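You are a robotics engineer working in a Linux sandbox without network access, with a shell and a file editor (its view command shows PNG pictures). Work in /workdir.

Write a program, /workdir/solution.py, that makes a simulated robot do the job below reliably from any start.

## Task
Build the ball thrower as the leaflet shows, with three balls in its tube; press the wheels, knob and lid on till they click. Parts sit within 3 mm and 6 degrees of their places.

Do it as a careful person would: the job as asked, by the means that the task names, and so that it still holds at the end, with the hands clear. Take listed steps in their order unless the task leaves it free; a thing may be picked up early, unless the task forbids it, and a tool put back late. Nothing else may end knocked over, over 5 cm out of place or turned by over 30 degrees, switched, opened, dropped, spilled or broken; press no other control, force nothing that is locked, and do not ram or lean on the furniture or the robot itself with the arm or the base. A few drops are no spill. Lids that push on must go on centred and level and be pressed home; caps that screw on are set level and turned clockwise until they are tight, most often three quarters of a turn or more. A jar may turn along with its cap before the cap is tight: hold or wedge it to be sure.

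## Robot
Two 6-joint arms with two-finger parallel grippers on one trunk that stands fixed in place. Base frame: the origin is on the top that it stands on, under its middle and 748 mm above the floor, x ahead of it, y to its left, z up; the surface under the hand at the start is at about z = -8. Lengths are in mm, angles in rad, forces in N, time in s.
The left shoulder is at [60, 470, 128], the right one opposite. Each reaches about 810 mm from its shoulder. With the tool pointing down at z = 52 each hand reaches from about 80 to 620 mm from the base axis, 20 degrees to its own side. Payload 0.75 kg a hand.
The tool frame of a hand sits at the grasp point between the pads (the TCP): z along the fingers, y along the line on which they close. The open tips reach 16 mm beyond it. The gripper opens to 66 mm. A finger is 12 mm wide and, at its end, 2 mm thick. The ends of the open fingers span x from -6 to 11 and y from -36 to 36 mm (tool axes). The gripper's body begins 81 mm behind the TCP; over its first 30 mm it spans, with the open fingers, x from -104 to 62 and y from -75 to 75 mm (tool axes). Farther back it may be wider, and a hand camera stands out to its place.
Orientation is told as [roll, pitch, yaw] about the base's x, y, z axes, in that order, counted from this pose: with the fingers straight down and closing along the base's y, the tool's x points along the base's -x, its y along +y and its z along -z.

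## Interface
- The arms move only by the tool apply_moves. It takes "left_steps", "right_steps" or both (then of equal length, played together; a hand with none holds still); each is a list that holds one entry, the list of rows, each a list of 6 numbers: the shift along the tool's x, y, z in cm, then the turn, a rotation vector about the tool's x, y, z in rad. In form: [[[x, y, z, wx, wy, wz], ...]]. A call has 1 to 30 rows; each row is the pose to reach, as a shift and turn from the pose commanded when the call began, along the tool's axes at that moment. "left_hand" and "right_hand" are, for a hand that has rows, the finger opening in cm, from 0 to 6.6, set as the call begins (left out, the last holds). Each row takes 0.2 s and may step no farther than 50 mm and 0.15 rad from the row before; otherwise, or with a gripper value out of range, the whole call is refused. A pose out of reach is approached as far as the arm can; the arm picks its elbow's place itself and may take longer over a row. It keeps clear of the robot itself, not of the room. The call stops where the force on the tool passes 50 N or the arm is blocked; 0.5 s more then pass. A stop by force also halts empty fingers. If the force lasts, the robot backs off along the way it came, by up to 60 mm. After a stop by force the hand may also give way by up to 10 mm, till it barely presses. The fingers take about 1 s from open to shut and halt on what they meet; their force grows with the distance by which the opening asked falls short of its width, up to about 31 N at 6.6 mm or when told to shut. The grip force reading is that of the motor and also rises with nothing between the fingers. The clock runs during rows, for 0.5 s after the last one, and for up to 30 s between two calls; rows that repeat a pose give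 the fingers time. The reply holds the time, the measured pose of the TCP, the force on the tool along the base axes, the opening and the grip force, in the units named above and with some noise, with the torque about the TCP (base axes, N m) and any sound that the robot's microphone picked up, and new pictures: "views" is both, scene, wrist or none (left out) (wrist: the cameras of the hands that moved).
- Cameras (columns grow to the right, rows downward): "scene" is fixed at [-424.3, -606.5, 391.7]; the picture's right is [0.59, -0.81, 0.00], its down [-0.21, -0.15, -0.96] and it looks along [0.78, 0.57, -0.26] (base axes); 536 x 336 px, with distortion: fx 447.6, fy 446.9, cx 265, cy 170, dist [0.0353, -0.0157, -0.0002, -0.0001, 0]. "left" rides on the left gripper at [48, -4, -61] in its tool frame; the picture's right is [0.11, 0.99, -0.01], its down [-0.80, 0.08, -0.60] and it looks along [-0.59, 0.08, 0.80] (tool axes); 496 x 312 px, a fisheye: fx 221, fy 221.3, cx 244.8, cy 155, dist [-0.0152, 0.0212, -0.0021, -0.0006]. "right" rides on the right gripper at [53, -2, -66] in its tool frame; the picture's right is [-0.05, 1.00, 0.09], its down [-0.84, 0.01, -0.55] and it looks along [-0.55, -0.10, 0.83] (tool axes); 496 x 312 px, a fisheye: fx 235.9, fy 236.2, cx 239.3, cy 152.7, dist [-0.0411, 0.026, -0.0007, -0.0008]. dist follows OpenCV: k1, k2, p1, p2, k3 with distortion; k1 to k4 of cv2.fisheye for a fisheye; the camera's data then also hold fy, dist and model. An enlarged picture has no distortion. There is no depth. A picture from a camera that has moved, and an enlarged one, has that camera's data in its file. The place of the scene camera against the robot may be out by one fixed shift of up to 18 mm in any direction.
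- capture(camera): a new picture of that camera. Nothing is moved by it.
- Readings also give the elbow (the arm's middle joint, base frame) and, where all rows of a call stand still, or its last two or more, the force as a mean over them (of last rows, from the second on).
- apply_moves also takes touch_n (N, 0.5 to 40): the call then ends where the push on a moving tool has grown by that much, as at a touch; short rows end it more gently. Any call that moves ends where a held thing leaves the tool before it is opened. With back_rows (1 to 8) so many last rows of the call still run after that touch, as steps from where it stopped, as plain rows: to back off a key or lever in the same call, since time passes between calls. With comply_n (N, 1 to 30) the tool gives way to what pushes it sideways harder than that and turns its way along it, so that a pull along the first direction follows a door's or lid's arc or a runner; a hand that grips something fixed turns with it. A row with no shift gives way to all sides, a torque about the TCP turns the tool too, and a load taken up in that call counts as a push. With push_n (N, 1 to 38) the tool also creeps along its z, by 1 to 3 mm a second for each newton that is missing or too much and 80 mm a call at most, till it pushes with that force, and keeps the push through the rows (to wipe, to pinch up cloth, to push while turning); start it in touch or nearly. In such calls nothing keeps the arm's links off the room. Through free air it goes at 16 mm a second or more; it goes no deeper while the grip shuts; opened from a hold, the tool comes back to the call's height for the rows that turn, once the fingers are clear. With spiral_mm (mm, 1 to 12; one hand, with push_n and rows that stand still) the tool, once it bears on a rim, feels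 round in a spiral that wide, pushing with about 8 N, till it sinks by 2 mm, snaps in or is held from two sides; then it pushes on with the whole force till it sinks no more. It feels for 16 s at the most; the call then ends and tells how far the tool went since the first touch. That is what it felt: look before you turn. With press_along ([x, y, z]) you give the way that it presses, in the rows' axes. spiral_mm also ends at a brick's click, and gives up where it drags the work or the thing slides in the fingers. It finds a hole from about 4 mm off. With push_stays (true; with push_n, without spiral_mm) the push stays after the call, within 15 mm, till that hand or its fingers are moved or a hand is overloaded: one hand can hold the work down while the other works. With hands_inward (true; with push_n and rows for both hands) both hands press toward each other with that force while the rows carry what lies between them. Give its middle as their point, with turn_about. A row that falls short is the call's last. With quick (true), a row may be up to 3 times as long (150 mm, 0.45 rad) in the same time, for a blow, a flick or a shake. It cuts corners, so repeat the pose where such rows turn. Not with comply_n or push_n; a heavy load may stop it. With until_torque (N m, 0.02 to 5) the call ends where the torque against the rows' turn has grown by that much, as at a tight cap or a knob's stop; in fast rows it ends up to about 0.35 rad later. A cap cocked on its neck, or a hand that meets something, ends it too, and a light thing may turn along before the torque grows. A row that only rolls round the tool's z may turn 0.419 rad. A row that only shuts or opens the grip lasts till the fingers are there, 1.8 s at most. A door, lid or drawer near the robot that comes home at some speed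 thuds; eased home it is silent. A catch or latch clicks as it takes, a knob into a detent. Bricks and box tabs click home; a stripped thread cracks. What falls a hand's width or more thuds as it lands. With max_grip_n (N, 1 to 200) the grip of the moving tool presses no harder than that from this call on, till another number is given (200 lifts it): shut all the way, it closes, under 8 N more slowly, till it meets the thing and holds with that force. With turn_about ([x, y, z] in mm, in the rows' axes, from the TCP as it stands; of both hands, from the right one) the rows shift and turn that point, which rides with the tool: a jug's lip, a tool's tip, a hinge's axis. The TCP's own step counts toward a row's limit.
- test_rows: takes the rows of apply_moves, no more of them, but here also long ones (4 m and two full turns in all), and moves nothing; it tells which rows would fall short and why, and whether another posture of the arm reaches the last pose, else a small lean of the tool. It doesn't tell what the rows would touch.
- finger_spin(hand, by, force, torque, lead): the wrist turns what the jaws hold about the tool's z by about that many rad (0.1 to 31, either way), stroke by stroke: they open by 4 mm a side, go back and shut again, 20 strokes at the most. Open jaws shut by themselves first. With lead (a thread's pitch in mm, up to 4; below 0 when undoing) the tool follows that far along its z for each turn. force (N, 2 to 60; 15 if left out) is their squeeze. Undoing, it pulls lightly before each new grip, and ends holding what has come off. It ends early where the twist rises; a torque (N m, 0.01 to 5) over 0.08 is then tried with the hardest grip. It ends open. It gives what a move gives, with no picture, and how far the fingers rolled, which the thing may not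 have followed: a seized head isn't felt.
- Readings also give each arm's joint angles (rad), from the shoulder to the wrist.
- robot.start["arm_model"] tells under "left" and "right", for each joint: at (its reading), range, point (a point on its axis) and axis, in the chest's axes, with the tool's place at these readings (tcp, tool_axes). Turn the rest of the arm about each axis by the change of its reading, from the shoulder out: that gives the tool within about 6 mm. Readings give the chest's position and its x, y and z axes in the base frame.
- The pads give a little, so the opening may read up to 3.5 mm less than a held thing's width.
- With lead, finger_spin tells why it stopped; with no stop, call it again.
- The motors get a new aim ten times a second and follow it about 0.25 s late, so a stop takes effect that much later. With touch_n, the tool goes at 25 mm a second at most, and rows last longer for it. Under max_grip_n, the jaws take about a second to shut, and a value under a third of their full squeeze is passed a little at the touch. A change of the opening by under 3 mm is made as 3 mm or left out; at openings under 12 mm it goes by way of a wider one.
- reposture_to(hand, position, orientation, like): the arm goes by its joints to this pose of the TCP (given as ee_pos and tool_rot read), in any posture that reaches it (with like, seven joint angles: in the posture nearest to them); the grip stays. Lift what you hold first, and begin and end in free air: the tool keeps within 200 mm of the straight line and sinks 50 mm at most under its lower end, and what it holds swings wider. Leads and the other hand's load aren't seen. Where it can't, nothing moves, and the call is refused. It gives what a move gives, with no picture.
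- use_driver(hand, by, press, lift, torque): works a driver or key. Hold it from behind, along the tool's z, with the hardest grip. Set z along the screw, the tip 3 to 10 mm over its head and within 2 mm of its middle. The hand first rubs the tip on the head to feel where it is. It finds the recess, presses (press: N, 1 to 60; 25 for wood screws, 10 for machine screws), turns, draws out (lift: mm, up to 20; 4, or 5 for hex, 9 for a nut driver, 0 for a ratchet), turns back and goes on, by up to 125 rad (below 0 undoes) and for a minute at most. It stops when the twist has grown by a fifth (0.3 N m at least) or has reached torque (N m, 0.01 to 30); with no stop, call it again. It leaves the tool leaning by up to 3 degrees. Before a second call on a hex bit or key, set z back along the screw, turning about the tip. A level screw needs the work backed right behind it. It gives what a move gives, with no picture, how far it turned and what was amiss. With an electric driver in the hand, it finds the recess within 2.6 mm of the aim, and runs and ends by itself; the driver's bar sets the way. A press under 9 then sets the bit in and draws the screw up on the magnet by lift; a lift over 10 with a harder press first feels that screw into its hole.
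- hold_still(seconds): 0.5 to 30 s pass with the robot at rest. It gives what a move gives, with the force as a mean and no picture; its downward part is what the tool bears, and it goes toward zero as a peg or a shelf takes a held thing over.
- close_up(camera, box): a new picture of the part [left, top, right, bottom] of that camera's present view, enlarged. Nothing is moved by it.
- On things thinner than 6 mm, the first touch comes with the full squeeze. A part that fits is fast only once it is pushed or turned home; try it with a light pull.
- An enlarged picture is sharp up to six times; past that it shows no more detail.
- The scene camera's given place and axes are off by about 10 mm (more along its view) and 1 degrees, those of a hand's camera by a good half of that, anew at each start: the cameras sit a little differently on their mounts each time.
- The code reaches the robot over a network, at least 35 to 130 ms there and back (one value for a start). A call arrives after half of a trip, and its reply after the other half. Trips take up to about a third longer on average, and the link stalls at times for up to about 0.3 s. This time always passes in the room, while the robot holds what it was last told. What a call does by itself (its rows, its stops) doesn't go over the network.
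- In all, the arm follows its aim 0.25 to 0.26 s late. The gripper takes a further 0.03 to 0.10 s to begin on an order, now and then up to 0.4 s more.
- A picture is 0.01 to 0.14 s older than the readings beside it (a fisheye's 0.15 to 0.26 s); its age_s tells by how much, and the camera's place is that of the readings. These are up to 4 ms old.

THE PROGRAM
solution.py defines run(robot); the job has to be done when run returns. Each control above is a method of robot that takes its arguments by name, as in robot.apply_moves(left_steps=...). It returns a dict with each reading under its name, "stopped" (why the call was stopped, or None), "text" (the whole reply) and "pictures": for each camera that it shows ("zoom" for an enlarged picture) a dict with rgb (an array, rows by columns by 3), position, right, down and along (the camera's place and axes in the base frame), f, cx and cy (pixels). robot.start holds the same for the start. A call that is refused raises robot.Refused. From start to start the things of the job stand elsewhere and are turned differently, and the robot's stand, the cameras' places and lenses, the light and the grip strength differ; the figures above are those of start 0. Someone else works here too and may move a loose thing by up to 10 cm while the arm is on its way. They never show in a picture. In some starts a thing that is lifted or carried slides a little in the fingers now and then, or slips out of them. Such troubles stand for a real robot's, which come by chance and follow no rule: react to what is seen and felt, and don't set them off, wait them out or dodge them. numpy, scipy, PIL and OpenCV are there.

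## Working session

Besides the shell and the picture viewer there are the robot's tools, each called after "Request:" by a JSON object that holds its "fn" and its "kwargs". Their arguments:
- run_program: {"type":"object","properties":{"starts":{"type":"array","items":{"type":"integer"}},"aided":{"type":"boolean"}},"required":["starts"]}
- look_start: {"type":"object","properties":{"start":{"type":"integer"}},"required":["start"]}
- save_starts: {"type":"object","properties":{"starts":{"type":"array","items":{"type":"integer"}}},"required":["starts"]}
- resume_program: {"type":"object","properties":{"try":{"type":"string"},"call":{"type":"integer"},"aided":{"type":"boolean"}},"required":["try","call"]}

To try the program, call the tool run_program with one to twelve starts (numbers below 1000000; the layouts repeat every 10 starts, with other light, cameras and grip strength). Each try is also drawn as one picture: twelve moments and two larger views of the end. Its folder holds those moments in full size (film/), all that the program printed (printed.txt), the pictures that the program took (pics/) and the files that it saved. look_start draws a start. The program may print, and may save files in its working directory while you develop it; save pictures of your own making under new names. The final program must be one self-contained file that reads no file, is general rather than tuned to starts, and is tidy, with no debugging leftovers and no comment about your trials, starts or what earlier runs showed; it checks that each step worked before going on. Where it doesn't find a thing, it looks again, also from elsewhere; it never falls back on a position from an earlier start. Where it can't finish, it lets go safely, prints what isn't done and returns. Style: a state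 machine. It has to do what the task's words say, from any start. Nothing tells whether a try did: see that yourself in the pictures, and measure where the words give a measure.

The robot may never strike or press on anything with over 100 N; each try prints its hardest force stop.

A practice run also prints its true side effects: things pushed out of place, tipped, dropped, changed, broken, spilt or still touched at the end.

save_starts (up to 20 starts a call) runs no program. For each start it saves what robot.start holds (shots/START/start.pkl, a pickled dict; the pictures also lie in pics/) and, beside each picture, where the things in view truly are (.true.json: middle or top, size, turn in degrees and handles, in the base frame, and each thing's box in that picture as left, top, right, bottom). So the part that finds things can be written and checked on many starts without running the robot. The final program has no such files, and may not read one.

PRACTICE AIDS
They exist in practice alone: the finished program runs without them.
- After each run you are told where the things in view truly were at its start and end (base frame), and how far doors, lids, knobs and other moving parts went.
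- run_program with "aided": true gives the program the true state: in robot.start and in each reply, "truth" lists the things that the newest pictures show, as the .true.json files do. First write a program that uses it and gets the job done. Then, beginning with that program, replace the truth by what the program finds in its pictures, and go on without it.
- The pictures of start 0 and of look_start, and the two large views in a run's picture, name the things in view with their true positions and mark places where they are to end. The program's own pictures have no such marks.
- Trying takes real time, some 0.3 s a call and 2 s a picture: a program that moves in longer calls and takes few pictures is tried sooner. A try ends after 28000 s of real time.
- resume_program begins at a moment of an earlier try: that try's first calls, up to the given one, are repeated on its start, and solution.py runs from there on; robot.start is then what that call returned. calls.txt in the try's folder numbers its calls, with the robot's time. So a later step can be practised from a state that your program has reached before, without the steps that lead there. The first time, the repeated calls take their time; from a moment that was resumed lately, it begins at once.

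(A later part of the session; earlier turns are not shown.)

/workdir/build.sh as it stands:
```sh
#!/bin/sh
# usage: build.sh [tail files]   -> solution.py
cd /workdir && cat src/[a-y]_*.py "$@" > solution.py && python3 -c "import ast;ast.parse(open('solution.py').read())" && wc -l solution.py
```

```bash
cd /workdir && cat tmp/tail_log.py && ./build.sh tmp/tail_log.py && cat src/a_geom.py
```

```text
# ======== development only: logging ========
import pickle,time,traceback
np.set_printoptions(precision=1,suppress=True,linewidth=250)
LOGF=open('log.txt','w');DEV=dict(n=0,job=None,truth={},shots=[],pic=0,state='',fit=None,snaps=[])
def fmt(x):
    if isinstance(x,np.ndarray): return '['+' '.join(fmt(float(v)) for v in x.ravel())+']'
    if isinstance(x,float): return ('%.1f'%x).replace('0.','.') if abs(x)<1 else '%.1f'%x if abs(x)<20 else '%.0f'%x
    return str(x)
def log(*a): print(DEV['n'],*map(fmt,a),file=LOGF,flush=True)
def mrad(g): return np.r_[g[:3],g[3:]*1000]
def snap(name,view,bodies,others=()):
    z=2;im=cv2.resize(np.clip(view.rgb,0,255).astype(np.uint8)[:,:,::-1],None,fx=z,fy=z,interpolation=cv2.INTER_CUBIC)
    for b in bodies:
        o=Outline(view,b,[x for x in list(bodies)+list(others) if x is not b],4)
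        for p,e in zip((view.project(b.world(o.local))+.5)*z-.5,o.either): cv2.circle(im,(int(p[0]*16),int(p[1]*16)),12,(255,0,255) if e else (0,255,255),-1,cv2.LINE_AA,4)
    cv2.imwrite(f'd{view.n:04d}_{name}.jpg',im,[1,85])
class Spy:
    def __init__(s,r): s.r=r;s.start=r.start;s.Refused=r.Refused
    def __getattr__(s,name):
        def f(**k):
            r=getattr(s.r,name)(**k);DEV['n']+=1;DEV['last']=r
            txt=[l for l in r['text'].split('\n') if l and not l.startswith(('left_','right_','t:','chest','left j','right j'))]
            if txt and name=='apply_moves': log('  TEXT',DEV['state'],txt)
            for t in r.get('truth') or []:
                if 'leaflet' in t['name']: continue
                old=DEV['truth'].setdefault(t['name'],[]);c=np.array(t['centre']);j=DEV['job']
                if j and j.held is not None and j.thing.kind.name in t['name'].split()[-1:]+['battery'*('battery' in t['name'])]:
                    d=c-apply(j.arm.tool@j.held,UP*j.thing.kind.size[2]/2*j.thing.scale)
                    if norm(d)<25: DEV['heldtruth']=(j.arm.tool[:3,:3].T@d,t['tilt']);continue
                if j and j.thing and j.thing.kind.name in t['name'].split()[-1:]+['battery'*('battery' in t['name'])] and DEV['state'] in('grasp','seat','press','check','set_down'):
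                    if DEV['state'] in('press','check') or j.held is None: old.append(c)
                    continue
                if not any(norm(c-o)<6 for o in old):
                    if len(old)>={'wheel motor':2,'green throwing wheel':2,'yellow practice ball':3}.get(t['name'],1) and DEV['state'] not in('check',): log('  MOVED',t['name'],c,'tilt',t['tilt'],'from',min(old,key=lambda o:norm(c-o)))
                    old.append(c)
            return r
        return f
def wrap_(cls,name,after=None,before=None):
    old=getattr(cls,name)
    def new(s,*a,**k):
        if before: before(s,*a,**k)
        r=old(s,*a,**k)
        if after: after(s,r,*a,**k)
        return r
    setattr(cls,name,new)
def _look(s,r):
    j=DEV['job'];r.n=DEV['n'];p=dict(DEV['last']['pictures'][s.hand]);p['rgb']=None
    DEV['shots'].append(dict(n=r.n,hand=s.hand,pic=p,read=r.read,opening=s.opening,truth=DEV['last'].get('truth'),state=DEV['state'],offsets=s.chain.offsets,mount=s.chain.mount,round=j.rounds,
        base=j.bench.base.frame,scale=j.bench.scale,done=len(j.bench.fitted),loose=[(t.kind.name,t.frame,t is j.thing) for t in j.bench.loose],held=j.held))
wrap_(Arm,'look',_look)
wrap_(Arm,'lower',lambda s,r,g,p,e,f,**k:log('  lower',s.miss(g,p)*(1,1,1,1000),'entry',float(e),'F',float(s.load)))
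wrap_(Arm,'push',lambda s,r,g,p,f:log('  push',f,s.miss(g,p)[:3],np.array(s.reply[s.hand+'_force'])) if f>=25 else None)
wrap_(Bench,'plan',lambda s,r,*a:log('plan %.1f'%r[0],len(r[1])) if r[0]>3 else None)
wrap_(Job,'work_down',lambda s,r,g,p:log('  work',float(DEV['n']-DEV['n0']),r,'above',s.thing.frame[2,3]-DEV['seat'][2,3],np.array(s.arm.reply[s.arm.hand+'_force'])),lambda s,*a:DEV.update(n0=DEV['n']+1))
wrap_(Arm,'crowding',lambda s,r,t,o:log('  crowding',r,t[:3,3]) if r else None)
_match=match
def match(views,kind,frames,*a,**k):
    DEV['quiet']=True;r=_match(views,kind,frames,*a,**k);DEV['quiet']=False
    if DEV['state']=='approach': log('  match',gap(r[1].frame,frames[0])*(1,1,1,0,0,1000),'%.2f'%r[0])
    return r
_swing=find_swing
def find_swing(shot,thing,tool,others):
    DEV['quiet']=True;r=_swing(shot,thing,tool,others);DEV['quiet']=False;g=gap(r.frame,thing.frame);R=tool[:3,:3].T
    log('  SWING',R@g[:3],R@g[3:]*1000,'%.2f'%r.share);return r
wrap_(SocketSearch,'best',lambda s,r:DEV.update(guess=r))
wrap_(Job,'sight_seat',lambda s,r:DEV.update(seat=r))
def _letgo(s):
    if DEV['state']=='seat': g=gap(s.arm.tool@s.held,DEV['seat']);R=s.arm.tool[:3,:3].T;B=s.bench.base.frame[:3,:3].T;log(' SEATED',s.thing.kind.name,'tool',R@g[:3],'base',B@g[:3],g[3:]*1000)
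wrap_(Job,'let_go',before=_letgo)
def _fit0(s,views,body,*a,**k): s.f0=body.frame
def _fit(s,r,views,body,prior,others=(),*a,**k):
    if DEV['state']=='survey' or len(views)!=1 or DEV.get('quiet'): return
    R=views[0].fingers[0].frame[:3,:3].T;g=gap(body.frame,s.f0);name=body.kind.name if isinstance(body,Thing) else 'base'
    log('  fit',name,R@g[:3],R@g[3:]*1000,'%.2f'%s.share,s.count,'agree %.2f'%agreement(views,body,others) if name!='base' else '',*(DEV.pop('heldtruth',())))
    if name!='base': snap(DEV['state']+'_'+name,views[0],[body],others)
wrap_(Fit,'__init__',_fit,_fit0)
def _enter(name):
    def f(s,*a): DEV['state']=name
    return f
for _n in('survey','choose','approach','grasp','set_down','seat','press','check','recover','finish'): wrap_(Job,_n,before=_enter(_n))
wrap_(Job,'survey',lambda s,r:log('SURVEY %.3f'%s.bench.scale,s.bench.base.frame[:3,3],*[t.kind.name+fmt(t.middle) for t in s.bench.loose]))
wrap_(Job,'choose',lambda s,r:log('==',s.thing.kind.name,s.arm.hand,'relay '+fmt(s.place[:3,3]) if s.place is not None else '','lean %.2f'%np.arccos(-s.hold.frame[2,2]),'t',time.time()-DEV['t0']) if s.todo else None)
_print=print
def print(*a,**k):
    _print(*a,**k)
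    if 'file' not in k: log('PRINT',DEV['state'],*a)
    if 'file' not in k and isinstance(a[-1],Exception) and not isinstance(a[-1],Trouble): log(traceback.format_exc())
def run(robot):
    DEV['t0']=time.time();DEV['job']=Job(Spy(robot))
    try: DEV['job'].run()
    finally:
        st={k:v for k,v in robot.start.items()};pickle.dump((DEV['shots'],st),open('log.pkl','wb'));log('END',time.time()-DEV['t0'])
1751 solution.py
"""Builds the ball thrower of the leaflet with two arms, guided by the hand cameras."""
import functools
import itertools

import cv2
import numpy as np
from scipy.optimize import least_squares
from scipy.spatial import ConvexHull

# ---------------------------------------------------------------- poses (4 x 4, mm and rad)

UP = np.array([0.0, 0.0, 1.0])


def turn(vector):
    return cv2.Rodrigues(np.asarray(vector, float))[0]


def turn_vector(rotation):
    axis = 0.5 * (rotation - rotation.T)[[2, 0, 1], [1, 2, 0]]
    if np.trace(rotation) > 2.9999:
        return axis
    return cv2.Rodrigues(np.ascontiguousarray(rotation))[0].ravel()


def pose(position=(0, 0, 0), vector=(0, 0, 0)):
    result = np.eye(4)
    result[:3, :3] = turn(vector)
    result[:3, 3] = position
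    return result


def flat_pose(x, y, z, yaw=0.0):
    return pose((x, y, z), (0, 0, yaw))


def inverse(frame):
    result = np.eye(4)
    result[:3, :3] = frame[:3, :3].T
    result[:3, 3] = -frame[:3, :3].T @ frame[:3, 3]
    return result


def apply(frame, points):
    return np.asarray(points, float) @ frame[:3, :3].T + frame[:3, 3]


def nudged(frame, step):
    """The frame shifted by step[:3] and turned about its own origin by step[3:], in its parent's axes."""
    result = np.eye(4)
    result[:3, :3] = turn(step[3:]) @ frame[:3, :3]
    result[:3, 3] = frame[:3, 3] + step[:3]
    return result


def gap(goal, frame):
    """The step that nudges the frame onto the goal."""
    return np.r_[goal[:3, 3] - frame[:3, 3], turn_vector(goal[:3, :3] @ frame[:3, :3].T)]


def shifted(frame, shift):
    return nudged(frame, np.r_[shift, 0, 0, 0])


def raised(frame, height):
    return shifted(frame, UP * height)


def yaw_of(frame):
    return np.arctan2(frame[1, 0] - frame[0, 1], frame[0, 0] + frame[1, 1])


def tilt_of(frame):
    return np.arccos(np.clip(frame[2, 2], -1, 1))


def wrap(angle, period=2 * np.pi):
    return (angle + period / 2) % period - period / 2


def norm(vectors):
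    return np.linalg.norm(vectors, axis=-1)


def unit(vectors):
    return vectors / np.maximum(norm(vectors)[..., None], 1e-9)


# ---------------------------------------------------------------- solids

COLOURS = {
    "table": (150, 146, 135), "blue": (53, 94, 158), "black": (52, 52, 51), "white": (205, 204, 198),
    "green": (48, 124, 58), "red": (187, 60, 50), "orange": (195, 102, 33), "yellow": (205, 182, 44),
    "brown": (95, 58, 45), "steel": (115, 110, 101), "brass": (125, 98, 50), "finger": (40, 40, 38),
    "glass": (135, 135, 128), "ring": (70, 90, 125), "wood": (175, 138, 90), "mirror": (150, 135, 120),
}
PAINT = {name: index for index, name in enumerate(COLOURS)}
PALETTE = np.array(list(COLOURS.values()), float)
PALE = [PAINT[name] for name in ("table", "white", "yellow", "wood", "mirror")]
FAR = 1e5


class Hull:
    """A convex solid, given by its corners."""

    def __init__(self, corners, paint):
        self.corners = np.array(corners, float)
        self.paint = PAINT[paint]
        facets = ConvexHull(self.corners).equations
        same = np.abs(facets[:, None] - facets[None]).max(2) < 1e-5
        self.planes = facets[np.unique(same.argmax(1))]
        on = np.abs(self.corners @ self.planes[:, :3].T + self.planes[:, 3]) < 1e-4
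        self.lines = np.argwhere(np.triu(on.astype(int) @ on.T, 1) >= 2)

    def cast(self, eye, rays):
        slope = self.planes[:, :3] @ rays.T
        slope[slope == 0] = 1e-12
        reach = -(self.planes[:, :3] @ eye + self.planes[:, 3])[:, None] / slope
        enter = np.where(slope < 0, reach, -FAR)
        face, depth = enter.argmax(0), enter.max(0)
        hit = (depth < np.where(slope > 0, reach, FAR).min(0)) & (depth > 0)
        return np.where(hit, depth, FAR), np.full(len(rays), self.paint), self.planes[face, :3]

    def edges(self, eye, spacing):
        start, end = self.corners[self.lines[:, 0]], self.corners[self.lines[:, 1]]
        counts = np.floor(norm(end - start) / spacing + 0.3).astype(int)
        line = np.repeat(np.arange(len(counts)), counts)
        share = (np.arange(len(line)) - (np.cumsum(counts) - counts)[line] + 0.5) / counts[line]
        return start[line] + (end - start)[line] * share[:, None], unit(end - start)[line]

    def distance(self, points):
        return (points @ self.planes[:, :3].T + self.planes[:, 3]).max(-1)


class Lathe:
    """A solid of revolution about an upright axis; the profile runs (radius, height, paint of the next band)."""

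    def __init__(self, profile, x=0.0, y=0.0):
        self.origin = np.array([x, y, 0.0])
        self.rings = np.array([point[:2] for point in profile], float)
        self.paints = [PAINT[point[2]] for point in profile[:-1]]

    def cast(self, eye, rays):
        eye = eye - self.origin
        depth, paint = np.full(len(rays), FAR), np.zeros(len(rays), int)
        lean = np.zeros((len(rays), 2))
        down = np.where(rays[:, 2] == 0, 1e-12, rays[:, 2])
        flat, mixed, off = (rays[:, :2] ** 2).sum(1), rays[:, :2] @ eye[:2], eye[:2] @ eye[:2]
        for (r0, z0), (r1, z1), band in zip(self.rings, self.rings[1:], self.paints):
            if band == PAINT["glass"]:
                continue
            if z0 == z1:
                reach = (z0 - eye[2]) / down
                square = off + reach * (2 * mixed + reach * flat)
                found = [(reach, (square - r0 ** 2) * (square - r1 ** 2) <= 0)]
            else:
                flare = (r1 - r0) / (z1 - z0)
                radius = r0 + flare * (eye[2] - z0)
                a, b = flat - (flare * down) ** 2 + 1e-12, mixed - radius * flare * down
                square = b * b - a * (off - radius ** 2)
                found = []
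                for sign in (-1, 1):
                    reach = (-b + sign * np.sqrt(np.abs(square))) / a
                    height = eye[2] + reach * down
                    found.append((reach, (square > 0) & ((height - z0) * (height - z1) <= 0)))
            for reach, valid in found:
                nearer = valid & (reach > 0) & (reach < depth)
                depth[nearer], paint[nearer], lean[nearer] = reach[nearer], band, (z1 - z0, r0 - r1)
        outward = unit(eye[:2] + rays[:, :2] * depth[:, None])
        return depth, paint, unit(np.c_[outward * lean[:, :1], lean[:, 1]])

    def edges(self, eye, spacing):
        eye = eye - self.origin
        points, ways = [], []
        for radius, height in self.rings[self.rings[:, 0] > 0]:
            count = max(16, int(2 * np.pi * radius / spacing))
            angle = np.arange(count) * 2 * np.pi / count
            points.append(np.c_[radius * np.cos(angle), radius * np.sin(angle), np.full(count, height)])
            ways.append(np.c_[-np.sin(angle), np.cos(angle), np.zeros(count)])
        for (r0, z0), (r1, z1) in zip(self.rings, self.rings[1:]):
            count = int((z1 - z0) / spacing + 0.3)
            if r0 == r1 and count > 0 and norm(eye[:2]) > r0:
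                for sign in (-1, 1):
                    angle = np.arctan2(eye[1], eye[0]) + sign * np.arccos(r0 / norm(eye[:2]))
                    heights = z0 + (z1 - z0) * (np.arange(count) + 0.5) / count
                    points.append(np.outer(heights, UP) + (r0 * np.cos(angle), r0 * np.sin(angle), 0))
                    ways.append(np.tile(UP, (count, 1)))
        return np.vstack(points) + self.origin, np.vstack(ways)

    def distance(self, points):
        local = points - self.origin
        radius, height = norm(local[..., :2]), local[..., 2]
        return np.min([np.maximum(radius - max(r0, r1), np.maximum(z0 - height, height - z1))
                       for (r0, z0), (r1, z1) in zip(self.rings, self.rings[1:]) if z1 > z0], axis=0)


class Sphere:
    """A ball that rests on the origin."""

    def __init__(self, radius, paint):
        self.radius, self.middle, self.paint = radius, UP * radius, PAINT[paint]

    def cast(self, eye, rays):
        along = rays @ (self.middle - eye)
        square = along ** 2 - norm(self.middle - eye) ** 2 + self.radius ** 2
        depth = np.where((square > 0) & (along > 0), along - np.sqrt(np.abs(square)), FAR)
        return depth, np.full(len(rays), self.paint), unit(eye + rays * depth[:, None] - self.middle)

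    def edges(self, eye, spacing):
        axis, share = unit(eye - self.middle), min(self.radius / norm(eye - self.middle), 0.99)
        first = unit(np.cross(axis, (0.6, 0.8, 0.01)))
        angle = np.arange(0, 2 * np.pi, spacing / self.radius)[:, None]
        outward = first * np.cos(angle) + np.cross(axis, first) * np.sin(angle)
        rim = self.middle + self.radius * (axis * share + outward * np.sqrt(1 - share ** 2))
        return rim, np.cross(axis, outward)

    def distance(self, points):
        return norm(points - self.middle) - self.radius


def box(x, y, length, width, bottom, top, paint, bevel=0.0):
    half = np.array([length, width, top - bottom]) / 2
    insets = half - bevel * (1 - np.eye(3)) if bevel else [half]
    signs = itertools.product((-1, 1), repeat=3)
    return Hull([np.multiply(sign, inset) + (x, y, (top + bottom) / 2) for sign in signs for inset in insets], paint)


def fence(x, y, length, width, bottom, top, wall):
    """Four black walls round an opening of the given length and width."""
    return ([box(x + side * (length + wall) / 2, y, wall, width, bottom, top, "black") for side in (-1, 1)]
            + [box(x, y + side * (width + wall) / 2, length + 2 * wall, wall, bottom, top, "black") for side in (-1, 1)])


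def collar(x, y, radius, bottom, top, wall):
    return Lathe([(radius + wall, bottom, "black"), (radius + wall, top, "black"), (radius, top, "black"),
                  (radius, bottom)], x, y)


class Body:
    """Solids at a pose and scale."""

    def __init__(self, solids, frame=None, scale=1.0, creases=False):
        self.solids, self.frame, self.scale, self.creases = solids, frame, scale, bool(creases)

    def local(self, points):
        return apply(inverse(self.frame), points) / self.scale

    def world(self, points):
        return apply(self.frame, np.asarray(points, float) * self.scale)

    def distance(self, points):
        local = self.local(points)
        return np.min([solid.distance(local) for solid in self.solids], axis=0) * self.scale


def cast(bodies, eye, rays):
    """Depth, paint, surface normal and body number of what each unit ray meets first."""
    depth, paint = np.full(len(rays), FAR / 2), np.zeros(len(rays), int)
    normal, owner = np.tile(UP, (len(rays), 1)), np.full(len(rays), -1)
    for number, body in enumerate(bodies):
        local_eye, local_rays = body.local(eye), rays @ body.frame[:3, :3]
        for solid in body.solids:
            reach, paints, normals = solid.cast(local_eye, local_rays)
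            nearer = reach * body.scale < depth
            depth[nearer], paint[nearer], owner[nearer] = reach[nearer] * body.scale, paints[nearer], number
            normal[nearer] = normals[nearer] @ body.frame[:3, :3].T
    return depth, paint, normal, owner
```

```bash
cd /workdir && cat src/b_vision.py && grep -n "def \|class " src/d_kin.py && sed -n '/def leeway/,/def line/p' src/d_kin.py
```

```text
# ---------------------------------------------------------------- pictures and edge fitting

def tone(rgb):
    """Colour on a log scale, with brightness counting less than hue."""
    level = np.log(rgb + 14)
    return level - 0.6 * level.mean(-1, keepdims=True)


TONES = tone(PALETTE)


def sample(image, pixels):
    grid = pixels.reshape(-1, pixels.shape[-2], 2).astype(np.float32)
    found = cv2.remap(image, grid, None, cv2.INTER_LINEAR, borderMode=cv2.BORDER_REPLICATE)
    return found.reshape(pixels.shape[:-1] + image.shape[2:])


class View:
    """A picture with its lens and the pose of its camera."""

    def __init__(self, picture, frame=None):
        self.rgb = np.asarray(picture["rgb"], np.float32)
        self.smooth = cv2.GaussianBlur(self.rgb, (0, 0), 0.7)
        self.focal = np.array([picture["f"], picture.get("fy", picture["f"])], float)
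        self.fisheye = np.asarray(picture["dist"], float) if picture.get("model") == "fisheye" else None
        self.centre = np.array([picture["cx"], picture["cy"]], float) - (0.0 if self.fisheye is None else 0.5)
        self.size = np.array(self.rgb.shape[1::-1])
        self.told = np.eye(4)
        left, _, right = np.linalg.svd(np.array([picture["right"], picture["down"], picture["along"]], float).T)
        self.told[:3, :3], self.told[:3, 3] = left @ right, picture["position"]
        self.frame = self.told if frame is None else frame
        self.fingers = []

    @property
    def eye(self):
        return self.frame[:3, 3]

    def bent(self, angle):
        return angle * (1 + sum(k * angle ** (2 * n + 2) for n, k in enumerate(self.fisheye)))

    def project(self, points):
        local = apply(inverse(self.frame), points)
        if self.fisheye is None:
            return local[..., :2] / np.maximum(local[..., 2:], 1e-3) * self.focal + self.centre
        angle = np.minimum(np.arctan2(norm(local[..., :2]), local[..., 2]), 1.6)
        return unit(local[..., :2]) * self.bent(angle)[..., None] * self.focal + self.centre

    def rays(self, pixels):
        flat = (np.asarray(pixels, float) - self.centre) / self.focal
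        if self.fisheye is None:
            angle = np.arctan(norm(flat))
        else:
            angles = np.linspace(0, 1.5, 151)
            angle = np.interp(norm(flat), self.bent(angles), angles)
        local = np.concatenate([unit(flat) * np.sin(angle)[..., None], np.cos(angle)[..., None]], -1)
        return local @ self.frame[:3, :3].T

    def shows(self, pixels, margin=3.0):
        inside = ((pixels > margin) & (pixels < self.size - 1 - margin)).all(-1)
        if self.fisheye is None:
            return inside
        return inside & (norm(pixels - self.centre) < 0.485 * self.size[0] - margin)

    def colours(self, pixels):
        return sample(self.smooth, pixels)

    def tones(self):
        """The picture's tones, balanced so that its commonest pale colour is the table's."""
        colours = self.smooth[::4, ::4].reshape(-1, 3)
        pale = colours[colours.min(1) >= 0.6 * np.percentile(colours.min(1), 95)]
        return tone(self.smooth * COLOURS["table"] / np.maximum(np.median(pale, 0), 1)).astype(np.float32)

    def likeness(self, paint):
        return np.clip(1 - norm(self.tones - TONES[paint]) / norm(TONES[paint] - TONES[0]), 0, 1).astype(np.float32)


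class Outline:
    """Points on the edges of a body that a view should show, with the change of colour expected across each."""

    def __init__(self, view, body, others=(), density=5.0):
        self.view = view
        eye = view.eye
        spacing = density * max(norm(eye - body.frame[:3, 3]), 60) / view.focal[0] / body.scale
        edges = [solid.edges(body.local(eye), spacing) for solid in body.solids]
        local, ways = (np.vstack(column) for column in zip(*edges))
        points = body.world(local)
        pixels = view.project(points)
        index = np.flatnonzero(view.shows(pixels))
        points, pixels, ways = points[index], pixels[index], ways[index] @ body.frame[:3, :3].T
        aside = np.cross(ways, unit(points - eye))
        end_on = norm(aside) < 0.2
        aside = unit(aside) * 0.02
        rays = unit(np.r_[points + aside, points - aside] - eye)
        depth, paint, normal, owner = (np.array(np.split(found, 2)) for found in cast([body, *others, *view.fingers], eye, rays))
        seen = (depth.min(0) > norm(points - eye) - 1.5) & (owner == 0).any(0) & ~end_on
        seen &= np.abs(depth - norm(points - eye)).min(0) < 1.5
        change = PALETTE[paint[0]] - PALETTE[paint[1]]
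        faint = norm(change) < 40
        crease = ((normal[0] * normal[1]).sum(1) < 0.8) | (np.abs(depth[0] - depth[1]) > 4)
        shaded = ((paint == PAINT["white"]) & (normal[..., 2] < 0.5)).any(0) & (paint == PAINT["table"]).any(0)
        shiny = np.isin(paint, (PAINT["steel"], PAINT["mirror"])).any(0) & (paint != PAINT["black"]).all(0)
        seen &= ~faint | (crease & body.creases)
        seen &= (paint != PAINT["ring"]).all(0) | np.isin(paint, PALE).any(0)
        along = unit(view.project(points + ways * 0.1) - pixels)
        across = along[:, ::-1] * (1, -1)
        across *= np.sign(((view.project(points + aside) - pixels) * across).sum(1))[:, None]
        self.index, self.local, self.across = index[seen], local[index[seen]], across[seen]
        self.change, self.either = unit(change[seen]), (faint | shaded | shiny)[seen]
        self.paint = paint[:, seen]

    def search(self, pixels, span):
        """Shift across each point to the picture's edge, and that edge's strength."""
        if not len(pixels):
            return np.zeros(0), np.zeros(0)
        steps = np.arange(-span - 2, span + 3.0)
        line = pixels[:, None] + self.across[:, None] * steps[:, None]
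        along = (self.across[:, ::-1] * (1, -1))[:, None]
        profile = sum(self.view.colours(line + along * side) for side in (-1.3, 0, 1.3)) / 3
        slope = (profile[:, 2:] - profile[:, :-2]) / 2
        response = np.where(self.either[:, None], norm(slope), np.einsum("nsc,nc->ns", slope, self.change))
        before, here, after = response[:, :-2], response[:, 1:-1], response[:, 2:]
        peaks = np.where((here >= before) & (here > after) & self.view.shows(line[:, 2:-2], 1.0), here, 0)
        best = (np.sqrt(np.maximum(peaks, 0)) / (1 + (steps[2:-2] / span) ** 2)).argmax(1)
        row = np.arange(len(pixels))
        a, b, c = before[row, best], here[row, best], after[row, best]
        shift = steps[2:-2][best] + np.clip(0.5 * (a - c) / np.minimum(a - 2 * b + c, -1e-6), -0.5, 0.5)
        return shift, np.maximum(peaks[row, best], 0)


def stiffness(shift, angle, frame=np.eye(4), lever=np.zeros(3)):
    """Information matrix of a pose that is known to these tolerances along the frame's axes, at the end of a lever."""
    axes = np.kron(np.eye(2), frame[:3, :3])
    axes[3:, :3] = np.cross(lever, frame[:3, :3].T).T
    return axes / np.r_[np.broadcast_to(shift, 3), np.broadcast_to(angle, 3)] ** 2 @ axes.T


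class Fit:
    """Moves a body so that its edges lie on those of the pictures, held to its first pose by a prior."""

    def __init__(self, views, body, prior, others=(), spans=(10, 5, 3, 2), density=5.0, anchor=None):
        anchor = body.frame if anchor is None else anchor
        self.information, self.share, self.count, self.scatter = np.zeros((6, 6)), 0.0, 0, 9.0
        for span in spans:
            outlines = [Outline(view, body, others, density) for view in views]
            if sum(len(outline.local) for outline in outlines) < 8:
                break
            for _ in range(2):
                self.improve(outlines, body, prior, anchor, span)
        self.frame = body.frame

    def improve(self, outlines, body, prior, anchor, span):
        rows, shifts, strengths = [], [], []
        for outline in outlines:
            points = body.world(outline.local)
            pixels = outline.view.project(points)
            moved = outline.view.project(points[:, None] + 0.01 * np.eye(3)) - pixels[:, None]
            slope = np.einsum("nkc,nc->nk", moved, outline.across) / 0.01
            rows.append(np.c_[slope, np.cross(points - body.frame[:3, 3], slope)])
            shift, strength = outline.search(pixels, span)
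            shifts.append(shift)
            strengths.append(strength)
        rows, shifts, strengths = np.vstack(rows), np.concatenate(shifts), np.concatenate(strengths)
        trust = np.clip((strengths - 1.0) / 6.0, 0, 1)
        crowding = 1 / (1 + len(rows) / 150)
        step, width = np.zeros(6), max(0.7, 0.35 * span)
        for tolerance in (2 * width, width, width, width):
            weight = trust * crowding / (1 + ((shifts - rows @ step) / tolerance) ** 2) ** 2 / (0.7 * width) ** 2
            self.information = rows.T @ (rows * weight[:, None])
            step = np.linalg.solve(self.information + prior, rows.T @ (weight * shifts) + prior @ gap(anchor, body.frame))
        body.frame = nudged(body.frame, step)
        miss = np.abs(shifts - rows @ step)
        good = (miss < 1.2) & (strengths > 2.0)
        self.share, self.count = good.mean(), int(good.sum())
        self.scatter = np.sqrt(np.mean(miss[good] ** 2)) if good.any() else 9.0


6:def read_pose(reply, hand):
13:def tool_pose(position, yaw, lean=0.0):
18:class Chain:
21:    def __init__(self, start, hand):
32:    def frames(self, angles):
40:    def tool(self, angles):
43:    def jacobian(self, angles, point):
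47:    def angles(self, tool):
60:    def readings(self, tool):
63:    def leeway(self, tool):
68:    def within_reach(self, tool):
74:    def line(self, start, goal, stride):
84:    def find_camera(self, picture, opening):
101:class Shot(View):
104:    def __init__(self, picture, chain, read, opening):
110:    def place(self):
115:class Sighting:
118:    def __init__(self, view, base, fit):
126:def calibrate(chains, sightings, base):
    def leeway(self, tool):
        """How far, in rad, a true pose keeps from the joints' limits and from a straight wrist."""
        angles = self.readings(tool)
        return np.minimum(np.minimum(angles - self.low, self.high - angles).min(-1), angles[..., 4] - 0.25)

    def within_reach(self, tool):
        """The pose, drawn toward the shoulder as far as the arm's length demands."""
        wrist = tool[:3, 3] - tool[:3, 2] * self.wrist - self.shoulder
        spare = np.sqrt(max((0.98 * (self.upper + self.fore)) ** 2 - wrist[2] ** 2, 0)) - norm(wrist[:2])
        return shifted(tool, unit(wrist * (1, 1, 0)) * min(spare, 0))

    def line(self, start, goal, stride):
```

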